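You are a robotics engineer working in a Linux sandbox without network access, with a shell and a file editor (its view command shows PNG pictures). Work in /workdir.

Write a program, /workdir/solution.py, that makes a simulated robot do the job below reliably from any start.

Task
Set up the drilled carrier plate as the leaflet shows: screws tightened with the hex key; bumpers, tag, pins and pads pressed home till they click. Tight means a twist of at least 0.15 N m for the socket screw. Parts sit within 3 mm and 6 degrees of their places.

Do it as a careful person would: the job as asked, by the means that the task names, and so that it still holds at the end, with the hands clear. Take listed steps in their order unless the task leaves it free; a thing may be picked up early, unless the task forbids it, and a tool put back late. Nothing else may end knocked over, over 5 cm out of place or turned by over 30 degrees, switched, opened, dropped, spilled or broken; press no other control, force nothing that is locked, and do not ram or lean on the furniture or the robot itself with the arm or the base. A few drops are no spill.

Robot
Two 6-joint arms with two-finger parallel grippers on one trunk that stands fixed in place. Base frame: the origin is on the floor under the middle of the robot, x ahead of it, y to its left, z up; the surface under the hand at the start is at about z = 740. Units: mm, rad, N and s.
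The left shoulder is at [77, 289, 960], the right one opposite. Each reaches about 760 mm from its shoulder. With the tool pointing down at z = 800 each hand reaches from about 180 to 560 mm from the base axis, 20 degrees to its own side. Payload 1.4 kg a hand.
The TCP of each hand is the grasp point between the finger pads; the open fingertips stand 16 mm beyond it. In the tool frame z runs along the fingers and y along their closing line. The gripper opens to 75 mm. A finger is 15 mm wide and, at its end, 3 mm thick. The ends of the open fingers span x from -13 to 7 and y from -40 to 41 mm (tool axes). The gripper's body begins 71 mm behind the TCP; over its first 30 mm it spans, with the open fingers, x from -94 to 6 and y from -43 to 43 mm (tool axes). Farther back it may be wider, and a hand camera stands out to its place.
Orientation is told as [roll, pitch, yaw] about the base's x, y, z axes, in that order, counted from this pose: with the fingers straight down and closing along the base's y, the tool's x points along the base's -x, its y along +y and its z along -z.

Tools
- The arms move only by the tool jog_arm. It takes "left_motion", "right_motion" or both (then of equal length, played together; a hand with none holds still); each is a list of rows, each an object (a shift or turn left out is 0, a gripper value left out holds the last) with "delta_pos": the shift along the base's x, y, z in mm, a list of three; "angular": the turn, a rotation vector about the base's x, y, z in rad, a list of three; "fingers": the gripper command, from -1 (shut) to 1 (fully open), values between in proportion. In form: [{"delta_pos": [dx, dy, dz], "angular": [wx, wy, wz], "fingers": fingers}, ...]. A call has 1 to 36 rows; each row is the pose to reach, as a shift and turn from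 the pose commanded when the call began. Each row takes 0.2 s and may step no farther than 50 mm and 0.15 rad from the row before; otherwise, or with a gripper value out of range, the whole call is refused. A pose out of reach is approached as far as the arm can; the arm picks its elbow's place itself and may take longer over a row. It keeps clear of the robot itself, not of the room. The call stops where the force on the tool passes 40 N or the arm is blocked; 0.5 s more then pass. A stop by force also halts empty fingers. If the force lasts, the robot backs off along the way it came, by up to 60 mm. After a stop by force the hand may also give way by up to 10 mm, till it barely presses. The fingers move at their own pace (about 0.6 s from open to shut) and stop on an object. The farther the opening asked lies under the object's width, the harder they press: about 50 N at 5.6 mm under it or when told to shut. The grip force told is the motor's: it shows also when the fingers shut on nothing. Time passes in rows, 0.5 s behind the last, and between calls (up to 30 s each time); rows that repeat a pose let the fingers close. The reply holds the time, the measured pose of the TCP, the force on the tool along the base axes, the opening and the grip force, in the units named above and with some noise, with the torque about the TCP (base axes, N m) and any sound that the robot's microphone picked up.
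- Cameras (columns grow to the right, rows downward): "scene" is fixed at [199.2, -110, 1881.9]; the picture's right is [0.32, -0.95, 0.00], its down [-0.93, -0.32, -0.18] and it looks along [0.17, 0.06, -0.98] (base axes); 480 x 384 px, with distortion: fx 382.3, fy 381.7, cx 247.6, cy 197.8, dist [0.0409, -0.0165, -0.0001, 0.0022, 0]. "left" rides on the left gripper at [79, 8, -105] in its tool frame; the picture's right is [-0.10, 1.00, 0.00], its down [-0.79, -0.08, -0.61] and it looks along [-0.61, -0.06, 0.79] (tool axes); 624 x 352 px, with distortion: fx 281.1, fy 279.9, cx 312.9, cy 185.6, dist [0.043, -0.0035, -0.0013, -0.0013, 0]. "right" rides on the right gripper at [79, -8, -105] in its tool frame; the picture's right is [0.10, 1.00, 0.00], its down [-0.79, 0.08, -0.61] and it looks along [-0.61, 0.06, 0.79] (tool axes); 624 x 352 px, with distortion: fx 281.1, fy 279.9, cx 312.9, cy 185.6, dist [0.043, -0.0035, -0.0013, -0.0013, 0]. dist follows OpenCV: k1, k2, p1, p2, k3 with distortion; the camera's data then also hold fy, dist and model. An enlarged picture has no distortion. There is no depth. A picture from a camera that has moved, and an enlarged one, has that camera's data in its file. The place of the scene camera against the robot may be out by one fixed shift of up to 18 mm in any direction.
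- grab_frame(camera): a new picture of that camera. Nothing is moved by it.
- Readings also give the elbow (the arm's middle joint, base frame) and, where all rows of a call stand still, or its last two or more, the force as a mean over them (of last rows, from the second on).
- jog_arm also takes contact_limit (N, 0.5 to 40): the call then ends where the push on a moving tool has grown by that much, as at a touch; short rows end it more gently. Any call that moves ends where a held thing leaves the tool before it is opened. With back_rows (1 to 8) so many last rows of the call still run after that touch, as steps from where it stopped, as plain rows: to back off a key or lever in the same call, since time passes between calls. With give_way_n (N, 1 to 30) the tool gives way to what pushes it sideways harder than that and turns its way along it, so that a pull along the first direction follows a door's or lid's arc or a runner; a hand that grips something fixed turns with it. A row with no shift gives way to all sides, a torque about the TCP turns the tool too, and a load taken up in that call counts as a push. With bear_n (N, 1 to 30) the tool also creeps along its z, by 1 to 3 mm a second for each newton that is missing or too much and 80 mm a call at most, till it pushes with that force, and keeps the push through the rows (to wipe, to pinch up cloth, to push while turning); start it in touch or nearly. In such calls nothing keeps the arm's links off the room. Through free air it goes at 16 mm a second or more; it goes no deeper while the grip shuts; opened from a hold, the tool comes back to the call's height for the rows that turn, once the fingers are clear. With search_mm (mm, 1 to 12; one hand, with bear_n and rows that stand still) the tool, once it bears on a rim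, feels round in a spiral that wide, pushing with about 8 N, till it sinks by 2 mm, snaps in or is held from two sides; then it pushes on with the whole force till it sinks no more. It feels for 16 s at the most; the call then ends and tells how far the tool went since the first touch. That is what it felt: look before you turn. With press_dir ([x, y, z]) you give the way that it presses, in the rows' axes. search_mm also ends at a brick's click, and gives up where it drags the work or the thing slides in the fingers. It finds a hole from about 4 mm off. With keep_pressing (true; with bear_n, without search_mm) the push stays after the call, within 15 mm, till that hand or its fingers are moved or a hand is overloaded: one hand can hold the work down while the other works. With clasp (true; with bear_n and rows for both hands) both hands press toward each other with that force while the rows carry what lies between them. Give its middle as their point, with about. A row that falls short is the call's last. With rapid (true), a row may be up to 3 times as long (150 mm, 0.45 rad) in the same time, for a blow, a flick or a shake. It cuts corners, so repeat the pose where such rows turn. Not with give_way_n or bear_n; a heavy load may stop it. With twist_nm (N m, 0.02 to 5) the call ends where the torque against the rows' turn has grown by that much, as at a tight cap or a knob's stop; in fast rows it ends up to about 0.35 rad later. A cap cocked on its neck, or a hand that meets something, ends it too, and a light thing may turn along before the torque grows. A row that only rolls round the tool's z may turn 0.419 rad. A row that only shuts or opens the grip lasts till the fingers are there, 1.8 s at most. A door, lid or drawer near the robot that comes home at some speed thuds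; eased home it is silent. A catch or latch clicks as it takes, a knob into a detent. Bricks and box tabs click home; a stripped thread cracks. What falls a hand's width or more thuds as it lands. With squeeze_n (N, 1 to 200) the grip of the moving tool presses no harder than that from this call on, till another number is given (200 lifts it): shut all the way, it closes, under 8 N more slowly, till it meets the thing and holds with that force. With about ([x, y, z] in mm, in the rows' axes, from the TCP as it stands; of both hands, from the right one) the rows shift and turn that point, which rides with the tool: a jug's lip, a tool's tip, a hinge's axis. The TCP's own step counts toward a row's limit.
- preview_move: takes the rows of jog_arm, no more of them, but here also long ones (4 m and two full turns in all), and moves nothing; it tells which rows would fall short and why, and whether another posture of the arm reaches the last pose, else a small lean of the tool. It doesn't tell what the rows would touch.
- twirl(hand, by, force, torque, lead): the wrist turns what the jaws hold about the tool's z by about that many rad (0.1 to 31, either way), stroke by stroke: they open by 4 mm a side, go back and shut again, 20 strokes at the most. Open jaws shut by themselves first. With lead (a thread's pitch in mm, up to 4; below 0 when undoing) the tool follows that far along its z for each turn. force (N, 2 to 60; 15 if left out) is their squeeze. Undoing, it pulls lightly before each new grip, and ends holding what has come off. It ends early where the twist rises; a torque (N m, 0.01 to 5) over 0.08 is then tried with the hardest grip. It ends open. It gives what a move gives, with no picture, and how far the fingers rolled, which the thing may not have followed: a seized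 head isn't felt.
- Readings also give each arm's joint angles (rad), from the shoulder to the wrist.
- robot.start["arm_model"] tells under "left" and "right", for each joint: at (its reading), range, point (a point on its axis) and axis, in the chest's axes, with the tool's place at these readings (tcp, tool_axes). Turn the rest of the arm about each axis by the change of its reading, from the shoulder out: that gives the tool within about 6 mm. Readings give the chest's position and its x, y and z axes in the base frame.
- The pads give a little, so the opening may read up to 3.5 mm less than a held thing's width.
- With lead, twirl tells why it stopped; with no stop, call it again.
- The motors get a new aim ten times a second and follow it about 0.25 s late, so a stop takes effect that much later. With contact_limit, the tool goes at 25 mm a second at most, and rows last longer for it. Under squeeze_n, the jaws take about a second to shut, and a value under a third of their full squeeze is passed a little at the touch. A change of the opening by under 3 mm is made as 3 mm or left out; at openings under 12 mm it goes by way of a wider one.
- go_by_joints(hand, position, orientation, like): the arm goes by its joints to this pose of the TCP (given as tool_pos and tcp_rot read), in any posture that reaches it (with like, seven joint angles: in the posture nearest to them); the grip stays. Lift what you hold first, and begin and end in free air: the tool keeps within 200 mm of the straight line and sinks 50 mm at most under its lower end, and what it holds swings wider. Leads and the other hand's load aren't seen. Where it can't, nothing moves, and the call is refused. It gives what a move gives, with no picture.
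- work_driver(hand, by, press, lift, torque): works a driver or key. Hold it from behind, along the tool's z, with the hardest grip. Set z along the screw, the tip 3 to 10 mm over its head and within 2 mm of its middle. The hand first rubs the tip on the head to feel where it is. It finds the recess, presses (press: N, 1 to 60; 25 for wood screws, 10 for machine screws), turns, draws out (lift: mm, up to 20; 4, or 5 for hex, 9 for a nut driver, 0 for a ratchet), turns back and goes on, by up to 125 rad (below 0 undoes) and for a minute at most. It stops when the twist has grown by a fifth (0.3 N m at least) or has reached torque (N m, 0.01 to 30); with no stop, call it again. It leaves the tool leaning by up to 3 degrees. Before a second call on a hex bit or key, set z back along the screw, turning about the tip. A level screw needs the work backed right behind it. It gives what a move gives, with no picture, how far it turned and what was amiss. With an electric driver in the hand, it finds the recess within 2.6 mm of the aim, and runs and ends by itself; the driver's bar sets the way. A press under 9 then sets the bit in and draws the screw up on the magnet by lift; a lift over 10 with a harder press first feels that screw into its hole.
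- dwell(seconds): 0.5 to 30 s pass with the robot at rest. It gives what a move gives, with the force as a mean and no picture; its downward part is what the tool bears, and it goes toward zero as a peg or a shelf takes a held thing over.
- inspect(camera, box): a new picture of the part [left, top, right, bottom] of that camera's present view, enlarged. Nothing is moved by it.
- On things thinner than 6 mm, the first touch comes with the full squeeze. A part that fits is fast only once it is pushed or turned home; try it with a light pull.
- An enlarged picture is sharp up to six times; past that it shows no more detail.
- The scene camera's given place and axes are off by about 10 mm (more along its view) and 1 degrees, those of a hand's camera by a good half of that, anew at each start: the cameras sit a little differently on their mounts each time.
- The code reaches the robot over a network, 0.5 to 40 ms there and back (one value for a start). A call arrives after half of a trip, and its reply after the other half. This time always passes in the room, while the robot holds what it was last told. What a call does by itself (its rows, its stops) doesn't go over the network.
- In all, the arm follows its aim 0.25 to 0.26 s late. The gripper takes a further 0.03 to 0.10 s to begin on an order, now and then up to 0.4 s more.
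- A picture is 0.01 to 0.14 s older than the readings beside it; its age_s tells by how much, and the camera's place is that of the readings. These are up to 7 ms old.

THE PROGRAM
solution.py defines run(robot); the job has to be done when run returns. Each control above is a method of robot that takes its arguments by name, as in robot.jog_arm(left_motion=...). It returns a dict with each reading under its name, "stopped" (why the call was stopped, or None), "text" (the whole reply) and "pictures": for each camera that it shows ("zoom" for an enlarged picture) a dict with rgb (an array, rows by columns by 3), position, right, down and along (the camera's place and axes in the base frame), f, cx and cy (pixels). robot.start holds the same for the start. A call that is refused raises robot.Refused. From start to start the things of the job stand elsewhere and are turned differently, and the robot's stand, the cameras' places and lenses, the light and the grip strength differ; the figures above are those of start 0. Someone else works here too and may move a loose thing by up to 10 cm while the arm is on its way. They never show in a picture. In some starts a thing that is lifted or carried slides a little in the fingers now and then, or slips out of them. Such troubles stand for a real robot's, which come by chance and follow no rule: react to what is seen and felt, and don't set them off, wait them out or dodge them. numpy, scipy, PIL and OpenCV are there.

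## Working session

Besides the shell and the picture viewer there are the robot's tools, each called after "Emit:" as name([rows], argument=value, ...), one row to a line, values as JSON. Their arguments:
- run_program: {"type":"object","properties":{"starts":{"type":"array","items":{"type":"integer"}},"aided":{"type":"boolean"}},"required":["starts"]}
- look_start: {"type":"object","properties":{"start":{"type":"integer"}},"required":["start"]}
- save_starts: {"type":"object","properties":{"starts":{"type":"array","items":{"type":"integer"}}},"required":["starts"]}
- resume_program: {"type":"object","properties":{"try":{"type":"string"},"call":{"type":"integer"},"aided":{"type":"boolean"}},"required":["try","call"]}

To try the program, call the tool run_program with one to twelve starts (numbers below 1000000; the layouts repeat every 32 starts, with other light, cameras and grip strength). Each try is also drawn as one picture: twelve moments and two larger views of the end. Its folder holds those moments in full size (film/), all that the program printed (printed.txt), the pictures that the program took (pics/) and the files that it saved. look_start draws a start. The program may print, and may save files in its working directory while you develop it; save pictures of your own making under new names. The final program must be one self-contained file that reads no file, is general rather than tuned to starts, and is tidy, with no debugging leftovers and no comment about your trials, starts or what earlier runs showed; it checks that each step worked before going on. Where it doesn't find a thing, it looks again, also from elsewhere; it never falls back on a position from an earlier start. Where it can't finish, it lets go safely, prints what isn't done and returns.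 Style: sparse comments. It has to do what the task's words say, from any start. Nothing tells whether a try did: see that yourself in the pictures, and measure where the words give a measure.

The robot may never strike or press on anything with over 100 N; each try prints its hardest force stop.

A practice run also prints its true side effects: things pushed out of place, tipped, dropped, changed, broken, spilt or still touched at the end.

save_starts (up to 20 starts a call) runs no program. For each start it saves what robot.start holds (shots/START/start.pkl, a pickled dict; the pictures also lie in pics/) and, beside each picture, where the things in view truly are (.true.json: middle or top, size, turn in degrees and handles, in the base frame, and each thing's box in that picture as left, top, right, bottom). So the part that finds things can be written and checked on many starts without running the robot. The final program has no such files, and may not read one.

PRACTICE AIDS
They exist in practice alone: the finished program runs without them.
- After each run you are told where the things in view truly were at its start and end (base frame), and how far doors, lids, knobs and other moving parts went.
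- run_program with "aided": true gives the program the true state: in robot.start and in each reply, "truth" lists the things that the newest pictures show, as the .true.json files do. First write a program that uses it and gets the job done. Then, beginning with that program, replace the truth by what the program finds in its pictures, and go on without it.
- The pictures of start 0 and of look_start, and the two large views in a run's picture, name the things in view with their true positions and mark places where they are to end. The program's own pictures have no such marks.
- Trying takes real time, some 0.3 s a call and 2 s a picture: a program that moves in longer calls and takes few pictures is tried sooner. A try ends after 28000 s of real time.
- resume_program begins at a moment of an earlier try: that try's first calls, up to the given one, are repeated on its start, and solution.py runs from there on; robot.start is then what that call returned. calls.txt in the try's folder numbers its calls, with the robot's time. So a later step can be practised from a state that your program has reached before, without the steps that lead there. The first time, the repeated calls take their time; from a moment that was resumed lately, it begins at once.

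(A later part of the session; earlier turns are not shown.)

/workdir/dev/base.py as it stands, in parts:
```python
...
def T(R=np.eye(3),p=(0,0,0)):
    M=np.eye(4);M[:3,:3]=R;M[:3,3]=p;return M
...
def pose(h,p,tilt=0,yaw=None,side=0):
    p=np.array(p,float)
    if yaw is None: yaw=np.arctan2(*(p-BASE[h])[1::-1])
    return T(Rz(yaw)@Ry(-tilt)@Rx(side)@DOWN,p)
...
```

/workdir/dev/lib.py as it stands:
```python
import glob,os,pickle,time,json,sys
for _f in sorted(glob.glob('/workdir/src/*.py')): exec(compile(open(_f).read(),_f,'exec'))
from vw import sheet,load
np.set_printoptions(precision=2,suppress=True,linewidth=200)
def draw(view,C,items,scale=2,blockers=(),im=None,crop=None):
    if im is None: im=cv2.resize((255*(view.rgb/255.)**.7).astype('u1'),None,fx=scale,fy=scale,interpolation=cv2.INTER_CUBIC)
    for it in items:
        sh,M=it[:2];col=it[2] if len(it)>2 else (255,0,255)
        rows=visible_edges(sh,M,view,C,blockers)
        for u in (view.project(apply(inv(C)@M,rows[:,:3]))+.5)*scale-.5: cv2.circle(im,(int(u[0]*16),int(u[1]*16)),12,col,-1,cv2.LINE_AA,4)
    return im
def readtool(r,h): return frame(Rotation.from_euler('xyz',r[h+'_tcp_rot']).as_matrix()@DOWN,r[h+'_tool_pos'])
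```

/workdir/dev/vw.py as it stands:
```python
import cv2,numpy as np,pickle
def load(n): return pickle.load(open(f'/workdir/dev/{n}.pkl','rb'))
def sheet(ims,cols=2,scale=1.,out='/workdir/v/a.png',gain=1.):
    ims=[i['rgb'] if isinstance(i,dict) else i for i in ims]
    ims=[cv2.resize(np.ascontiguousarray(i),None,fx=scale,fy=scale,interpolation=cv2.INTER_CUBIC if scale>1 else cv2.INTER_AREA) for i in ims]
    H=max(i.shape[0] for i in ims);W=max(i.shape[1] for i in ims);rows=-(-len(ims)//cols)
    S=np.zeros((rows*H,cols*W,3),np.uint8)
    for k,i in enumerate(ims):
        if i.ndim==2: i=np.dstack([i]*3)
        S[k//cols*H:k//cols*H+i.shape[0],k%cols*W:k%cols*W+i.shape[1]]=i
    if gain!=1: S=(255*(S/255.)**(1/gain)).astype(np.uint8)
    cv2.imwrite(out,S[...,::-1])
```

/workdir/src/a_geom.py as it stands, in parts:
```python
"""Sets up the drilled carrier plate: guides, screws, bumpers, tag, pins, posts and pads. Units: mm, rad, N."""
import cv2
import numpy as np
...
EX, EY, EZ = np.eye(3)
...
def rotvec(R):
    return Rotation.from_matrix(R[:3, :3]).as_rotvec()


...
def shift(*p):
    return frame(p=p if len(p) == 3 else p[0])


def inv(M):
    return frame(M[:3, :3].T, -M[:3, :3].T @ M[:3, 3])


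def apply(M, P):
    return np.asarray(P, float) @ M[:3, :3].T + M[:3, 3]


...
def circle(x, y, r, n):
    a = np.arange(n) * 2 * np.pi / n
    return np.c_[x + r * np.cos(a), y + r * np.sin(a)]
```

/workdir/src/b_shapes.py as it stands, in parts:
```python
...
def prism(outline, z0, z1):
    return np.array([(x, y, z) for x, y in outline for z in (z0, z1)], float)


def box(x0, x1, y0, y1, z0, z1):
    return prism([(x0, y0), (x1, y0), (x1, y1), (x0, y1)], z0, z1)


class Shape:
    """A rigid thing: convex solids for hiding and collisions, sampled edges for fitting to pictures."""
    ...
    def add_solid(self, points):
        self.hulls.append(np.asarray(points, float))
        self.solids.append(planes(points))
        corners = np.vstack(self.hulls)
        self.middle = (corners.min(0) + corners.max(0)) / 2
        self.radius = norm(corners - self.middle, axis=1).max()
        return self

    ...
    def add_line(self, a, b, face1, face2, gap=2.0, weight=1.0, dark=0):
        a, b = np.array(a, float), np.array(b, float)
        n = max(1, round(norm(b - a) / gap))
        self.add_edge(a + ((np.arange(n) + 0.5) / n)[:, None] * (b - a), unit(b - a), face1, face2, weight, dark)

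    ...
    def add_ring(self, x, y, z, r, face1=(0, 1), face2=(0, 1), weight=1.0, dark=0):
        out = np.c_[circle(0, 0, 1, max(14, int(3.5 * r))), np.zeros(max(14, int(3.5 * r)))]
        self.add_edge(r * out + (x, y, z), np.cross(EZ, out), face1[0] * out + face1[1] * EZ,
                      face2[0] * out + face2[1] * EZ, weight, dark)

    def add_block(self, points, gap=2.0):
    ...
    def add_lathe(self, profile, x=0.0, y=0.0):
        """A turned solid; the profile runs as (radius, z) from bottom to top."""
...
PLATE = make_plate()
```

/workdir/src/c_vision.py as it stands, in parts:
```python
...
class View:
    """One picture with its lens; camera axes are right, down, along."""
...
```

View /workdir/v/a.png

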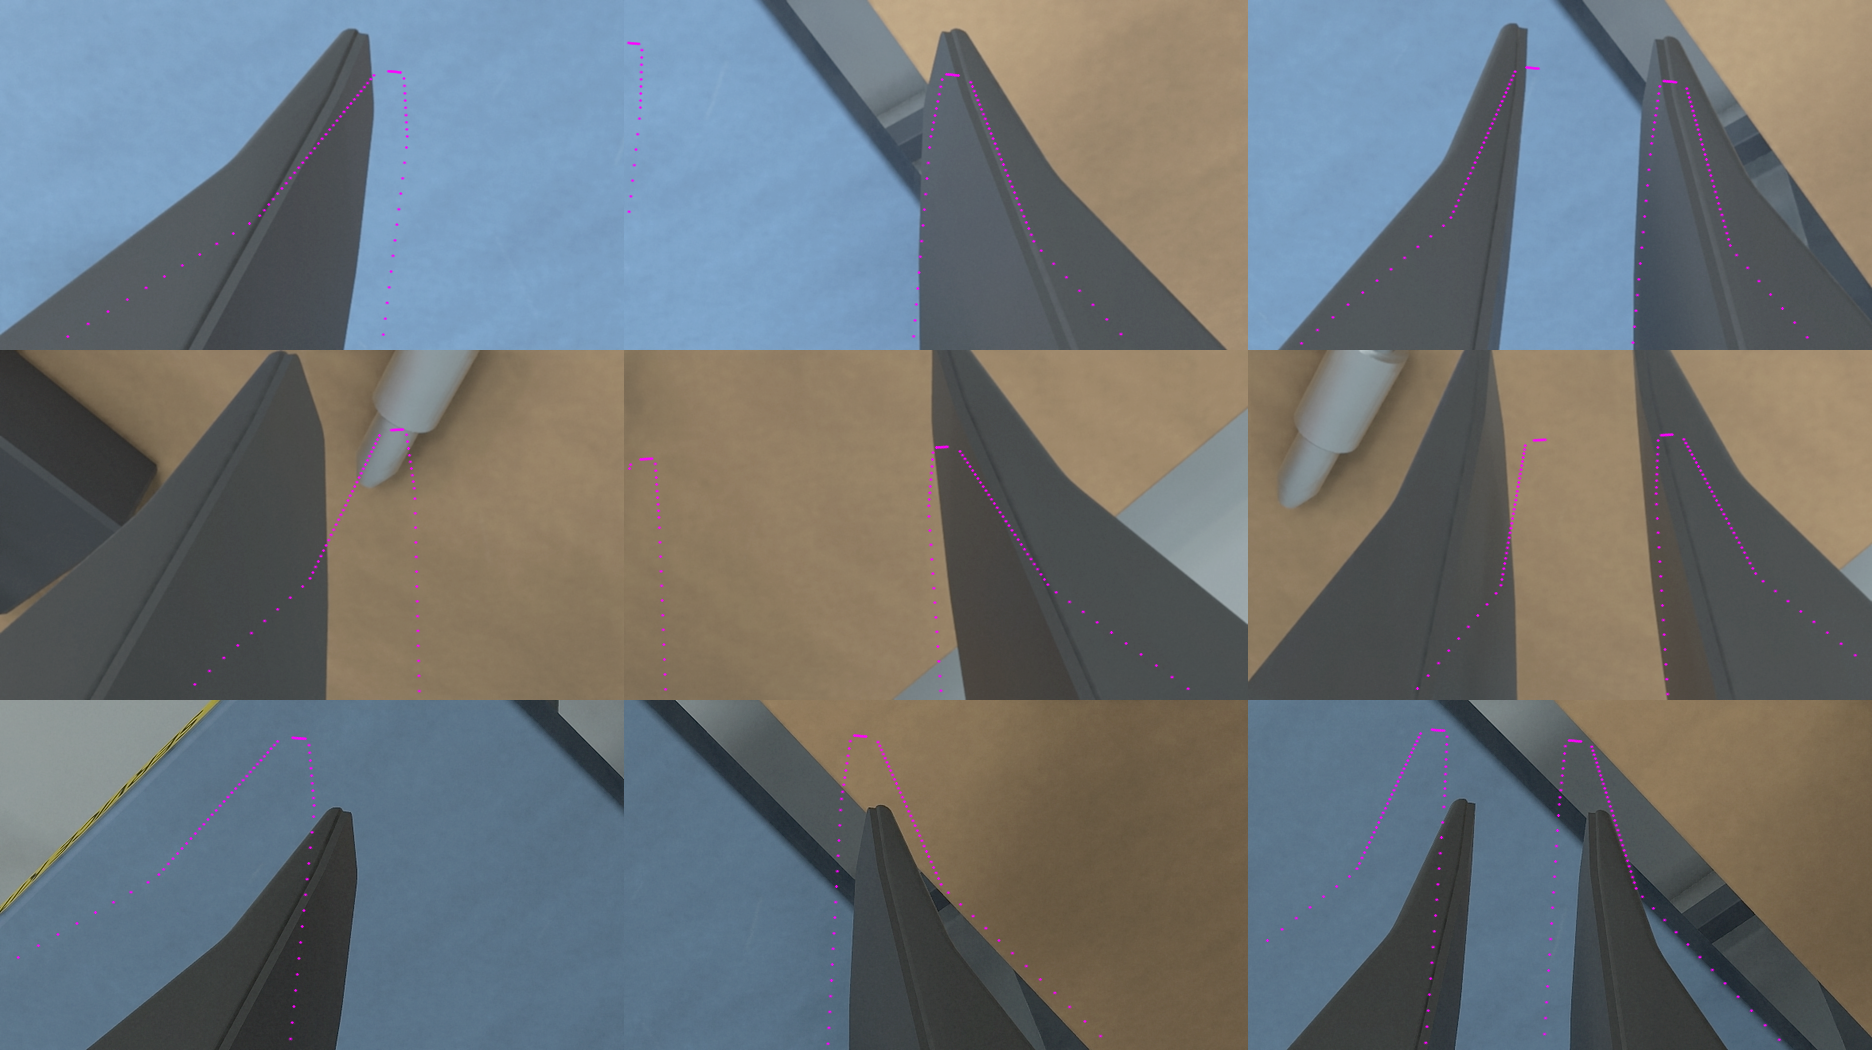

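```bash
cd /workdir/dev; sed -i 's/dark=g/dark=-g/g' t11.py; time python t11.py
```

```text
0.562557256031072
0.662 {'oy': 3.1, 'oz': 12.5, 'kx': 6.6, 'ky': 7.5, 'kz': -14.5, 'bx': 6.6, 'by': 21, 'fx': -6.7, 'fy': 0.0, 'fz': 15.0, 'ty': 0.0, 'jx': -31.0, 'jy': 0.0}
0.734 {'oy': 3.4, 'oz': 11.5, 'kx': 6.6, 'ky': 7.8, 'kz': -14.5, 'bx': 5.6, 'by': 21, 'fx': -6.7, 'fy': 0.0, 'fz': 15.0, 'ty': 0.0, 'jx': -30.0, 'jy': 0.0}
0.759 {'oy': 3.55, 'oz': 11.5, 'kx': 6.6, 'ky': 7.8, 'kz': -14.0, 'bx': 5.1, 'by': 21, 'fx': -6.7, 'fy': 0.0, 'fz': 15.0, 'ty': 0.0, 'jx': -30.0, 'jy': 0.15}
0.766 {'oy': 3.55, 'oz': 11.5, 'kx': 6.6, 'ky': 7.8, 'kz': -13.75, 'bx': 5.1, 'by': 20.75, 'fx': -6.7, 'fy': 0.0, 'fz': 15.0, 'ty': 0.07, 'jx': -30.0, 'jy': 0.15}
0.768 {'oy': 3.55, 'oz': 11.75, 'kx': 6.6, 'ky': 7.8, 'kz': -13.75, 'bx': 5.1, 'by': 20.75, 'fx': -6.7, 'fy': 0.0, 'fz': 15.0, 'ty': 0.07, 'jx': -30.0, 'jy': 0.15}
[  79.57   -8.77 -104.8 ] [10.71 -2.86 -6.76] [-0.39  1.    0.32]
[  79.43    8.16 -105.8 ] [-6.73 -5.8  -0.47] [-0.14  0.71  0.5 ]
[  78.01   -7.68 -105.14] [ 7.87  2.51 -8.39] [ 0.3   0.73 -0.08]
[  78.91    6.96 -106.24] [ 7.93 -7.21  2.38] [-1.23  2.41 -3.14]
[  77.86   -7.42 -104.73] [-9.85 -3.21  0.66] [-0.23  0.54 -0.29]
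[  79.13    7.06 -106.01] [-6.37 -5.88 10.25] [ 0.41  0.75 -0.29]
real	0m15.669s
user	0m15.613s
sys	0m0.232s
```

View /workdir/v/a.png

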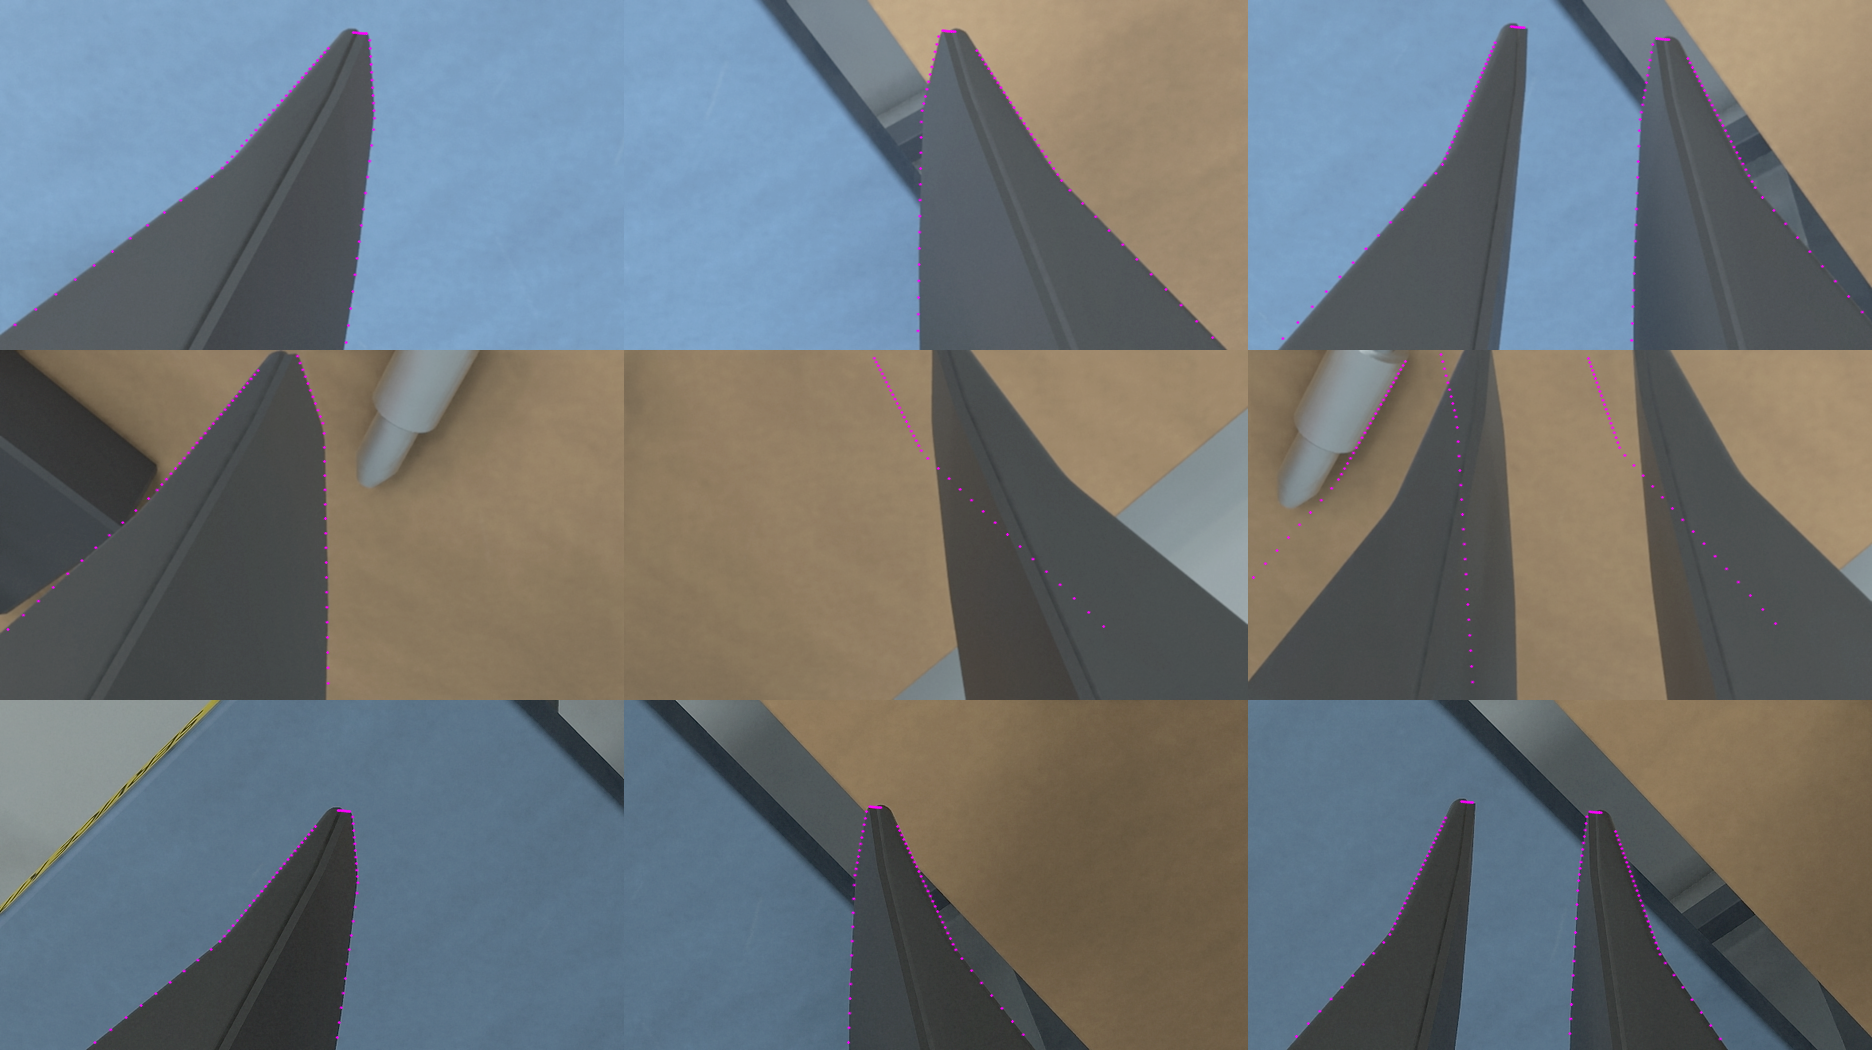

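```bash
cd /workdir/dev; cat > t11.py <<'E'
from lib import *
def fingers(w,P):
    s=Shape()
    for g in (1,-1):
        p={k[:2]:v for k,v in P.items() if len(k)==2 or k[2]=='+-'[g<0]}
        q=lambda x,y,z:(x,g*(y+w/2),z)
        s.add_line(q(p['ox'],p['oy'],13),q(p['kx'],p['ky'],p['kz']),EX,EX,1,dark=-g)
        s.add_line(q(p['kx'],p['ky'],p['kz']),q(p['bx'],p['by'],-40),EX,EX,2,dark=-g)
        s.add_line(q(5,1.2,p['tz']),q(5,2.2,p['tz']),EX,EX,.15,dark=-g)
        s.add_line(q(p['fx'],p['fy'],p['fz']),q(4.7,p['ty'],16),-g*EY,-g*EY,1,dark=-g)
        s.add_line(q(p['jx'],p['jy'],-15),q(p['fx'],p['fy'],p['fz']),-g*EY,-g*EY,2,dark=-g)
    s.solids=[];s.middle=np.zeros(3);s.radius=1
    return s
par=dict(tz=16.5,fx=-6.7,fy=0.,fz=15.,ty=0.,jx=-30.,jy=0.)
for k,v in dict(ox=5.5,oy=3.3,kx=6.6,ky=7.8,kz=-13.75,bx=5.1,by=20.75).items(): par[k+'+']=par[k+'-']=v
cams=[]
for n in (0,6,19):
    L=load(f'ex4_{n}')
    for o,h in ((0,'right'),(10,'left')):
        X0=inv(readtool(L[o]['read'],h))@View(L[o]).told
        cams.append([[(View(L[o+i]),L[o+i]['read'][h+'_grip_width']) for i in (0,1,2,4,5,7,3,6)],X0,np.eye(4)])
def first(v,X0,w,par):
    s=fingers(w,par)
    return max((fit(s,shift(X0[:3,2]*d),[(v,X0)],[5,5,5,.01,.01,.01],pivot=X0) for d in (-12,0,12)),key=lambda f:f.score)
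def ev(par,upd=False,search=False):
    t=0
    for c in cams:
        rows=[];M=c[2]
        if upd:
            if search: M=first(c[0][0][0],c[1],c[0][0][1],par).pose
            cov=np.diag(np.square([2,2,2,.01,.01,.01]))
            for k,ids in enumerate(((0,),(1,2),(3,4),(5,))):
                f=fit(fingers(c[0][ids[0]][1],par),M,[(c[0][i][0],c[1]) for i in ids],cov,pivot=np.eye(4),search=False);M=f.pose;cov=f.cov*(4 if k==0 else 1)
            c[2]=M
        for ids in ((1,2),(3,4),(5,)):
            t+=fit(fingers(c[0][ids[0]][1],par),M,[(c[0][i][0],c[1]) for i in ids],[.03]*3+[1e-4]*3,search=False).score
    return t/18
if __name__=='__main__':
    best=ev(par,True,True);print(best)
    for st in (1,1,.5,.5,.25,.25):
        for k in par:
            for sg in(1,-1):
                while 1:
                    q=dict(par);q[k]+=sg*st*(.3 if k[1]=='y' and k[:2]!='by' else 1)
                    e=ev(q)
                    if e>best+.0005: best,par=e,q
                    else: break
        best=ev(par,True)
    print(round(best,3),{k:round(v,2) for k,v in par.items()})
    for c in cams: print(c[1][:3,3],c[2][:3,3],np.degrees(rotvec(c[2])))
    pickle.dump((par,[(c[1],c[2]) for c in cams]),open('t11.pkl','wb'))
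    sheet([draw(c[0][i][0],c[1],[(fingers(c[0][i][1],par),c[2])],1) for c in cams[2:4] for i in (1,4,5)],3)
    R=[]
    for s in range(32):
        d=pickle.load(open(f'../shots/{s}/start.pkl','rb'))
        for h in ('left','right'):
            v=View(d['pictures'][h]);X0=inv(readtool(d,h))@v.told;f=first(v,X0,d[h+'_grip_width'],par);R.append(np.r_[f.score,f.pose[:3,3],np.degrees(rotvec(f.pose)),(inv(X0)@f.pose@X0)[:3,3]])
    R=np.array(R);print(np.sort(R[:,0]));G=R[R[:,0]>.6];print(G.mean(0),G.std(0))
E
time python t11.py
```

```text
0.7685079278881356
0.779 {'tz': 16.5, 'fx': -6.2, 'fy': 0.0, 'fz': 15.0, 'ty': 0.15, 'jx': -31.0, 'jy': 0.3, 'ox+': 5.5, 'ox-': 5.5, 'oy+': 3.38, 'oy-': 3.3, 'kx+': 6.6, 'kx-': 6.6, 'ky+': 7.8, 'ky-': 7.8, 'kz+': -13.75, 'kz-': -13.75, 'bx+': 5.1, 'bx-': 5.1, 'by+': 20.75, 'by-': 20.75}
[  79.57   -8.77 -104.8 ] [10.65 -2.87 -6.63] [-0.39  0.96  0.32]
[  79.43    8.16 -105.8 ] [-6.8  -5.82 -0.35] [-0.15  0.64  0.47]
[  78.01   -7.68 -105.14] [ 7.81  2.51 -8.26] [ 0.3   0.67 -0.07]
[  78.91    6.96 -106.24] [12.25  5.89 -7.31] [1.2  1.63 1.18]
[  77.86   -7.42 -104.73] [-9.92 -3.22  0.85] [-0.23  0.57 -0.31]
[  79.13    7.06 -106.01] [-6.46 -5.9  10.38] [ 0.42  0.67 -0.28]
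[0.77 0.77 0.77 0.79 0.8  0.81 0.81 0.83 0.83 0.83 0.84 0.84 0.85 0.85 0.85 0.85 0.85 0.85 0.86 0.86 0.86 0.87 0.87 0.88 0.88 0.88 0.88 0.89 0.89 0.89 0.89 0.89 0.89 0.89 0.89 0.9  0.9  0.9  0.9
 0.91 0.91 0.91 0.91 0.91 0.91 0.91 0.92 0.92 0.92 0.92 0.92 0.92 0.92 0.93 0.93 0.93 0.94 0.94 0.94 0.94 0.95 0.95 0.95 0.96]
[ 0.88  0.04 -0.13 -1.02  0.1   0.25 -0.   -0.03  1.26 -0.75] [0.05 5.96 3.82 6.21 0.29 0.31 0.29 3.87 3.7  7.68]
real	0m32.587s
user	0m32.456s
sys	0m0.256s
```

View /workdir/v/a.png

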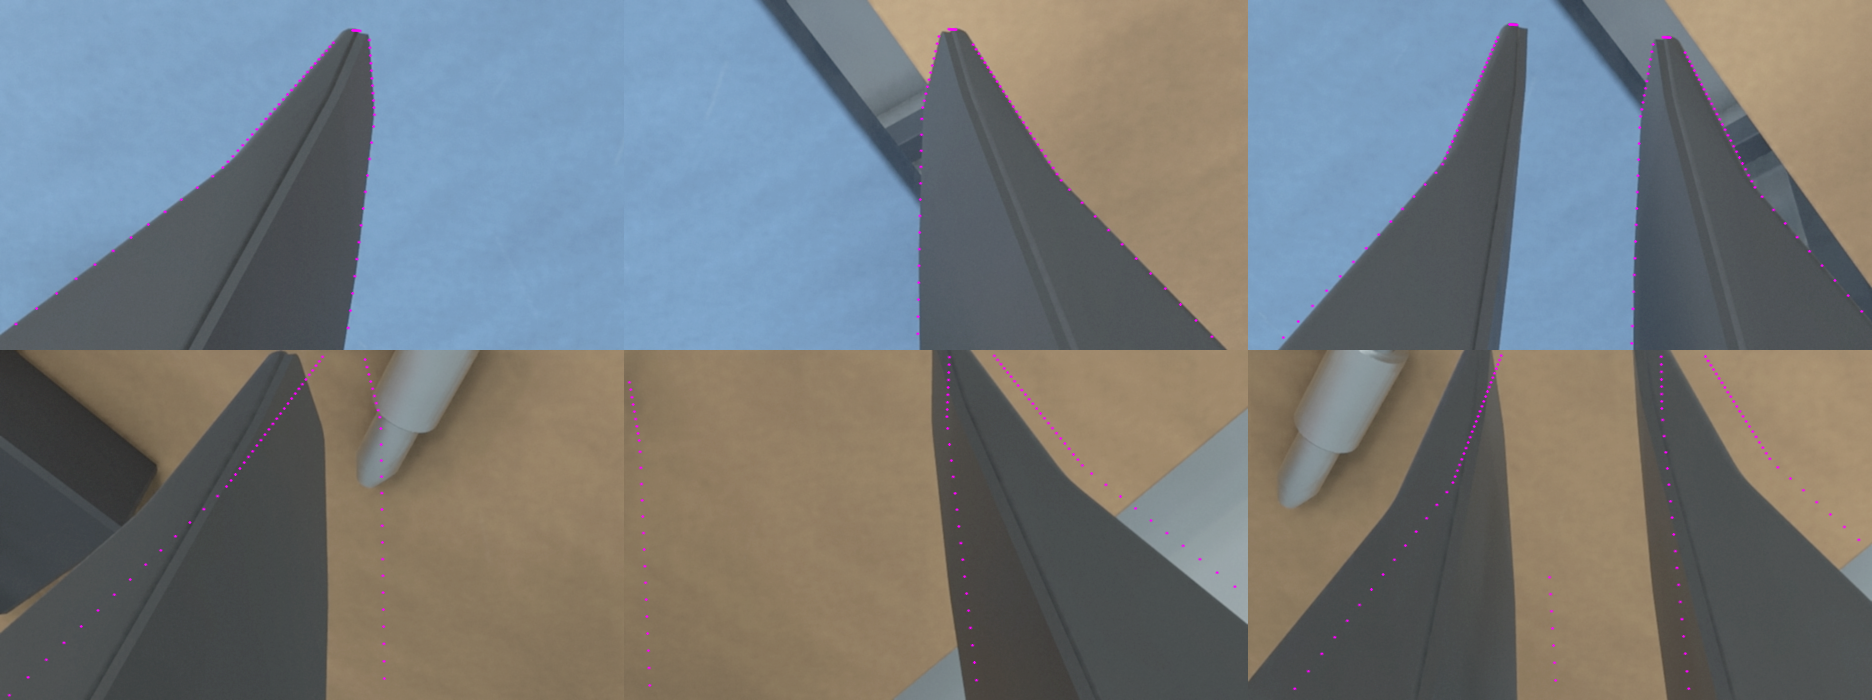

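```bash
cd /workdir; cat >> src/b_shapes.py <<'E'


def make_part(profile, *rings):
    part = Shape().add_lathe(profile)
    for z, r, weight, dark in rings:
        part.add_ring(0, 0, z, r, weight=weight, dark=dark)
    return part


def make_post(h):
    return make_part([(5, 0), (5.9, 1), (5.9, 14.5), (10, 14.5), (10, h - 9), (9, h - 8), (4, h - 8), (3.9, h)])


def make_pin(stub, body, nose):
    return make_part([(stub - 1, 0), (stub, 1.2), (stub, 14.5), (body, 14.5), (body, 54), (body - 1, 55), (nose, 55),
                      (nose, 80), (0.47 * nose, 90)])


def make_guide():
    guide = Shape().add_block([(x, y, z) for y in (-24.8, 24.8) for x, z in ((-21, 0), (21, 0), (21, 17.7), (-9, 17.7), (-21, 5))])
    for x, y, r in ((6, 0, 4.5), (13, 17, 3.2), (13, -17, 3.2)):
        guide.add_ring(x, y, 17.2, r, dark=1)
        guide.add_ring(x, y, 18, r + 0.9, weight=0.4)
    return guide


@functools.lru_cache(200)
def make_hand(width):
    """The gripper in its tool frame at this opening; its edges are the fingers' outline as the hand camera sees it."""
    hand = Shape()
    for side in (1, -1):
        def at(*points):
            return [(x, side * (y + width / 2), z) for x, y, z in points]
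        for a, b, gap in (((5.5, 3.35, 13), (6.6, 7.8, -13.75), 1), ((6.6, 7.8, -13.75), (5.1, 20.75, -40), 2),
                          ((5, 1.2, 16.5), (5, 2.2, 16.5), 0.15)):
            hand.add_line(*at(a, b), EX, EX, gap, dark=-side)
        for a, b, gap in (((-6.2, 0, 15), (4.7, 0.15, 16), 1), ((-31, 0.3, -15), (-6.2, 0, 15), 2)):
            hand.add_line(*at(a, b), -side * EY, -side * EY, gap, dark=-side)
        knee = [(7, 0, -14), (7, 8, -14), (-32, 0, -14), (-32, 8, -14)]
        hand.add_solid(at((6, 0, 16), (6, 3, 16), (-6.5, 0, 16), (-6.5, 3, 16), *knee))
        hand.add_solid(at(*knee, (7, 0, -62), (7, 31, -55), (7, 31, -71), (7, 0, -71), (-92, 0, -71), (-92, 31, -71),
                          (-88, 0, -48), (-88, 24, -48)))
    hand.add_solid(box(-96, 8, -45, 45, -101, -62))
    hand.add_solid(prism(circle(-44, 0, 42, 10), -215, -101))
    hand.add_solid(box(0, 106, -24, 24, -140, -103))
    return hand
E
sed -i 's/^import cv2$/import functools\n\nimport cv2/' src/a_geom.py
cd dev; cat > t12.py <<'E'
from lib import *
import base
par,H=pickle.load(open('t11.pkl','rb'));PL=pickle.load(open('plates.pkl','rb'))
ims=[]
for n,k in ((0,1),(19,5)):
    L=[p for p in load(f'ex4_{n}') if p['tag']=='touch'];X0,M=H[k];X=inv(M)@X0
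    P=PL[n];P0=None
    for i,p in enumerate(L):
        v=View(p);T=readtool(p['read'],'left');C=T@X
        f=max((fit(PLATE,Q,[(v,C)],[6,6,6,.04,.04,.04],pivot=C,blockers=[(make_hand(0),T,1.5)]) for Q in (P,PL[n])),key=lambda f:f.score)
        f=fit(PLATE,f.pose,[(v,C)],[3,3,3,.02,.02,.02],pivot=C,blockers=[(make_hand(0),T,1.5)]);P=f.pose
        Tt=inv(P)@T
        if P0 is None or p['read']['t']-t0>8:P0=P
        t0=p['read']['t']
        e=P0@inv(P)@T
        print(n,i,round(f.score,2),'F',p['read']['left_wrist_force'],'tcp in plate',Tt[:3,3],'tips z',apply(Tt,[(6,0,16),(-6.5,0,16)])[:,2],'true-read',e[:3,3]-T[:3,3],np.degrees(rotvec(e@inv(T))))
        if i in(8,20): ims.append(draw(v,C,[(PLATE,P)],1.5))
sheet(ims,2)
E
python t12.py
```

```text
0 0 0.0 F [-0.8, 1.1, -0.9] tcp in plate [-23.36  60.77  91.3 ] tips z [75.29 75.32] true-read [0. 0. 0.] [0. 0. 0.]
0 1 0.0 F [-0.3, 0.3, 0.1] tcp in plate [-22.95  60.26  43.2 ] tips z [27.19 27.22] true-read [0. 0. 0.] [0. 0. 0.]
0 2 0.0 F [0.1, 0.0, -0.4] tcp in plate [-23.25  59.96  39.2 ] tips z [23.18 23.23] true-read [0. 0. 0.] [0. 0. 0.]
0 3 0.0 F [-0.5, -0.4, 0.1] tcp in plate [-23.95  60.56  34.8 ] tips z [18.8 18.8] true-read [0. 0. 0.] [ 0. -0.  0.]
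0 4 0.0 F [0.4, 0.7, 0.3] tcp in plate [-23.15  60.06  31.8 ] tips z [15.78 15.82] true-read [0. 0. 0.] [0. 0. 0.]
0 5 0.0 F [0.5, -0.2, 1.0] tcp in plate [-23.85  60.66  27.6 ] tips z [11.59 11.62] true-read [0. 0. 0.] [0. 0. 0.]
0 6 0.0 F [0.1, -0.5, 0.1] tcp in plate [-24.05  60.06  23.  ] tips z [6.99 7.02] true-read [0. 0. 0.] [0. 0. 0.]
0 7 0.0 F [1.1, -0.3, 2.4] tcp in plate [-23.84  60.06  22.1 ] tips z [6.09 6.12] true-read [0. 0. 0.] [0. 0. 0.]
0 8 0.0 F [1.3, -0.7, 4.8] tcp in plate [-23.84  60.06  22.  ] tips z [5.99 6.02] true-read [0. 0. 0.] [0. 0. 0.]
0 9 0.0 F [-0.6, -0.3, 5.5] tcp in plate [-23.84  59.86  21.9 ] tips z [5.89 5.92] true-read [0. 0. 0.] [0. 0. 0.]
0 10 0.0 F [0.1, -0.7, 6.8] tcp in plate [-23.75  60.26  21.8 ] tips z [5.78 5.82] true-read [0. 0. 0.] [0. 0. 0.]
0 11 0.0 F [0.3, 0.5, 8.8] tcp in plate [-23.94  60.16  21.8 ] tips z [5.78 5.82] true-read [0. 0. 0.] [0. 0. 0.]
0 12 0.0 F [-0.8, 0.1, 10.1] tcp in plate [-23.95  60.26  21.6 ] tips z [5.58 5.62] true-read [0. 0. 0.] [0. 0. 0.]
0 13 0.0 F [0.9, 0.6, 11.7] tcp in plate [-24.04  60.06  21.6 ] tips z [5.58 5.62] true-read [0. 0. 0.] [0. 0. 0.]
0 14 0.0 F [-1.2, 1.7, 12.3] tcp in plate [-23.85  60.36  21.4 ] tips z [5.38 5.42] true-read [0. 0. 0.] [0. 0. 0.]
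0 15 0.0 F [-1.7, 0.2, 15.4] tcp in plate [-23.95  60.36  21.3 ] tips z [5.28 5.32] true-read [0. 0. 0.] [0. 0. 0.]
0 16 0.0 F [-3.8, 1.8, 16.1] tcp in plate [-23.85  60.36  21.1 ] tips z [5.09 5.12] true-read [0. 0. 0.] [0. 0. 0.]
0 17 0.0 F [-0.8, 1.1, -1.0] tcp in plate [11.53 69.35 54.51] tips z [37.55 43.34] true-read [0. 0. 0.] [0. 0. 0.]
0 18 0.0 F [-0.9, 1.3, 3.6] tcp in plate [15.14 69.25 15.41] tips z [-1.51  4.47] true-read [0. 0. 0.] [0. 0. 0.]
0 19 0.0 F [-6.6, 2.3, 6.5] tcp in plate [14.64 67.95 15.21] tips z [-1.71  4.27] true-read [0. 0. 0.] [0. 0. 0.]
0 20 0.0 F [-5.6, 2.2, 9.5] tcp in plate [15.14 68.95 15.31] tips z [-1.61  4.37] true-read [0. 0. 0.] [0. 0. 0.]
0 21 0.0 F [-5.8, 2.6, 11.7] tcp in plate [15.14 68.95 15.21] tips z [-1.71  4.27] true-read [0. 0. 0.] [0. 0. 0.]
0 22 0.0 F [-6.3, 2.3, 12.5] tcp in plate [15.34 68.95 15.11] tips z [-1.81  4.2 ] true-read [0. 0. 0.] [0. 0. 0.]
0 23 0.0 F [-8.2, 3.3, 17.1] tcp in plate [15.54 68.95 14.91] tips z [-2.01  4.  ] true-read [0. 0. 0.] [0. 0. 0.]
0 24 0.0 F [-9.9, 4.4, 18.6] tcp in plate [15.64 68.95 14.81] tips z [-2.11  3.9 ] true-read [0. 0. 0.] [0. 0. 0.]
0 25 0.0 F [-8.8, 4.7, 19.7] tcp in plate [16.64 68.45 14.51] tips z [-2.39  3.67] true-read [0. 0. 0.] [-0.  0.  0.]
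0 26 0.0 F [-12.3, 4.7, 23.2] tcp in plate [17.24 67.85 14.41] tips z [-2.49  3.6 ] true-read [0. 0. 0.] [0. 0. 0.]
0 27 0.0 F [-12.6, 5.0, 23.5] tcp in plate [19.34 67.26 14.41] tips z [-2.46  3.72] true-read [0. 0. 0.] [0. 0. 0.]
0 28 0.0 F [-11.8, 5.6, 24.6] tcp in plate [23.95 65.27 13.91] tips z [-2.91  3.48] true-read [0. 0. 0.] [0. 0. 0.]
0 29 0.0 F [-12.9, 5.6, 26.2] tcp in plate [27.15 63.48 13.41] tips z [-3.36  3.2 ] true-read [0. 0. 0.] [0. 0. 0.]
19 0 0.0 F [0.3, -1.0, 0.2] tcp in plate [-23.42  60.26  92.15] tips z [76.1  76.22] true-read [0. 0. 0.] [-0. -0.  0.]
19 1 0.0 F [0.2, -1.4, 1.4] tcp in plate [-23.58  60.37  44.15] tips z [28.12 28.19] true-read [0. 0. 0.] [-0. -0.  0.]
19 2 0.0 F [-0.2, 0.5, -0.6] tcp in plate [-23.58  60.37  40.65] tips z [24.61 24.7 ] true-read [0. 0. 0.] [-0. -0.  0.]
19 3 0.0 F [2.5, -1.2, 0.2] tcp in plate [-23.87  60.67  35.05] tips z [19.02 19.08] true-read [0. 0. 0.] [-0. -0.  0.]
19 4 0.0 F [0.6, 0.7, 0.8] tcp in plate [-24.27  60.37  31.75] tips z [15.72 15.79] true-read [0. 0. 0.] [-0. -0.  0.]
19 5 0.0 F [0.5, -0.6, 0.1] tcp in plate [-24.37  60.67  27.25] tips z [11.24 11.27] true-read [0. 0. 0.] [-0.  0.  0.]
19 6 0.0 F [0.5, -0.4, 0.8] tcp in plate [-23.66  60.07  23.25] tips z [7.22 7.29] true-read [0. 0. 0.] [-0. -0.  0.]
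19 7 0.0 F [0.4, 0.0, 1.3] tcp in plate [-23.46  59.97  20.05] tips z [4.01 4.1 ] true-read [0. 0. 0.] [-0. -0.  0.]
19 8 0.0 F [-1.4, 0.4, 3.4] tcp in plate [-23.16  59.97  19.65] tips z [3.61 3.7 ] true-read [0. 0. 0.] [-0. -0.  0.]
19 9 0.0 F [1.0, 0.6, 4.6] tcp in plate [-23.06  59.77  19.35] tips z [3.31 3.4 ] true-read [0. 0. 0.] [-0. -0.  0.]
19 10 0.0 F [0.0, 0.2, 7.2] tcp in plate [-23.06  59.77  19.05] tips z [3.01 3.1 ] true-read [0. 0. 0.] [-0. -0.  0.]
19 11 0.0 F [-1.0, 1.1, 7.6] tcp in plate [-23.26  59.77  18.65] tips z [2.61 2.7 ] true-read [0. 0. 0.] [-0. -0.  0.]
19 12 0.0 F [0.0, 0.0, 10.6] tcp in plate [-23.06  59.97  18.35] tips z [2.31 2.4 ] true-read [0. 0. 0.] [-0. -0.  0.]
19 13 0.0 F [-0.8, 0.0, 11.7] tcp in plate [-22.96  59.77  18.05] tips z [2.01 2.1 ] true-read [0. 0. 0.] [-0. -0.  0.]
19 14 0.0 F [-0.3, 0.5, 13.1] tcp in plate [-22.96  59.77  17.75] tips z [1.71 1.8 ] true-read [0. 0. 0.] [-0. -0.  0.]
19 15 0.0 F [-0.6, -0.2, 13.4] tcp in plate [-22.96  59.87  17.45] tips z [1.41 1.5 ] true-read [0. 0. 0.] [-0. -0.  0.]
19 16 0.0 F [-2.3, 1.2, 15.6] tcp in plate [-22.86  59.97  17.15] tips z [1.11 1.2 ] true-read [0. 0. 0.] [-0. -0.  0.]
19 17 0.0 F [0.1, 0.0, -0.8] tcp in plate [11.71 69.87 53.29] tips z [36.33 42.13] true-read [0. 0. 0.] [ 0. -0. -0.]
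19 18 0.0 F [-3.4, 0.9, 10.6] tcp in plate [18.13 67.98 26.39] tips z [ 9.51 15.65] true-read [0. 0. 0.] [ 0. -0. -0.]
19 19 0.0 F [-3.9, 0.5, 10.5] tcp in plate [19.63 67.48 26.09] tips z [ 9.23 15.45] true-read [0. 0. 0.] [-0. -0. -0.]
19 20 0.0 F [-4.2, 2.1, 14.8] tcp in plate [21.73 66.88 25.79] tips z [ 8.96 15.28] true-read [0. 0. 0.] [ 0. -0. -0.]
19 21 0.0 F [-6.3, 1.2, 13.6] tcp in plate [22.93 66.18 25.49] tips z [ 8.68 15.07] true-read [0. 0. 0.] [-0. -0. -0.]
19 22 0.0 F [-6.5, 1.5, 15.7] tcp in plate [25.73 65.38 25.3 ] tips z [ 8.52 15.04] true-read [0. 0. 0.] [ 0. -0. -0.]
19 23 0.0 F [-7.6, 1.2, 16.7] tcp in plate [28.04 64.98 24.9 ] tips z [ 8.15 14.79] true-read [0. 0. 0.] [ 0.  0. -0.]
19 24 0.0 F [-7.3, 2.4, 18.5] tcp in plate [30.74 63.98 24.9 ] tips z [ 8.18 14.91] true-read [0. 0. 0.] [ 0.  0. -0.]
19 25 0.0 F [-7.6, 1.2, 19.8] tcp in plate [34.74 63.08 24.9 ] tips z [ 8.25 15.16] true-read [0. 0. 0.] [ 0.  0. -0.]
19 26 0.0 F [-7.5, 1.4, 20.8] tcp in plate [38.34 61.78 24.71] tips z [ 8.12 15.18] true-read [0. 0. 0.] [ 0.  0. -0.]
19 27 0.0 F [-8.6, 3.3, 22.9] tcp in plate [42.94 60.38 24.71] tips z [ 8.2  15.45] true-read [0. 0. 0.] [-0.  0.  0.]
19 28 0.0 F [-6.5, 0.5, 21.8] tcp in plate [49.64 58.58 24.62] tips z [ 8.22 15.73] true-read [0. 0. 0.] [-0.  0.  0.]
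19 29 0.0 F [-9.0, 3.1, 23.2] tcp in plate [54.54 57.18 24.72] tips z [ 8.43 16.15] true-read [0. 0. 0.] [-0.  0.  0.]
19 30 0.0 F [-9.5, 2.6, 24.3] tcp in plate [58.54 55.89 24.22] tips z [ 8.02 15.9 ] true-read [0. 0. 0.] [-0. -0.  0.]
19 31 0.0 F [-8.1, 1.6, 24.1] tcp in plate [63.34 53.99 24.03] tips z [ 7.94 16.02] true-read [0. 0. 0.] [-0.  0.  0.]
19 32 0.0 F [-9.7, 2.2, 25.2] tcp in plate [68.34 52.29 24.13] tips z [ 8.17 16.45] true-read [0. 0. 0.] [0. 0. 0.]
19 33 0.0 F [-8.6, 1.6, 24.6] tcp in plate [73.14 50.99 24.13] tips z [ 8.29 16.74] true-read [0. 0. 0.] [-0.  0. -0.]
```

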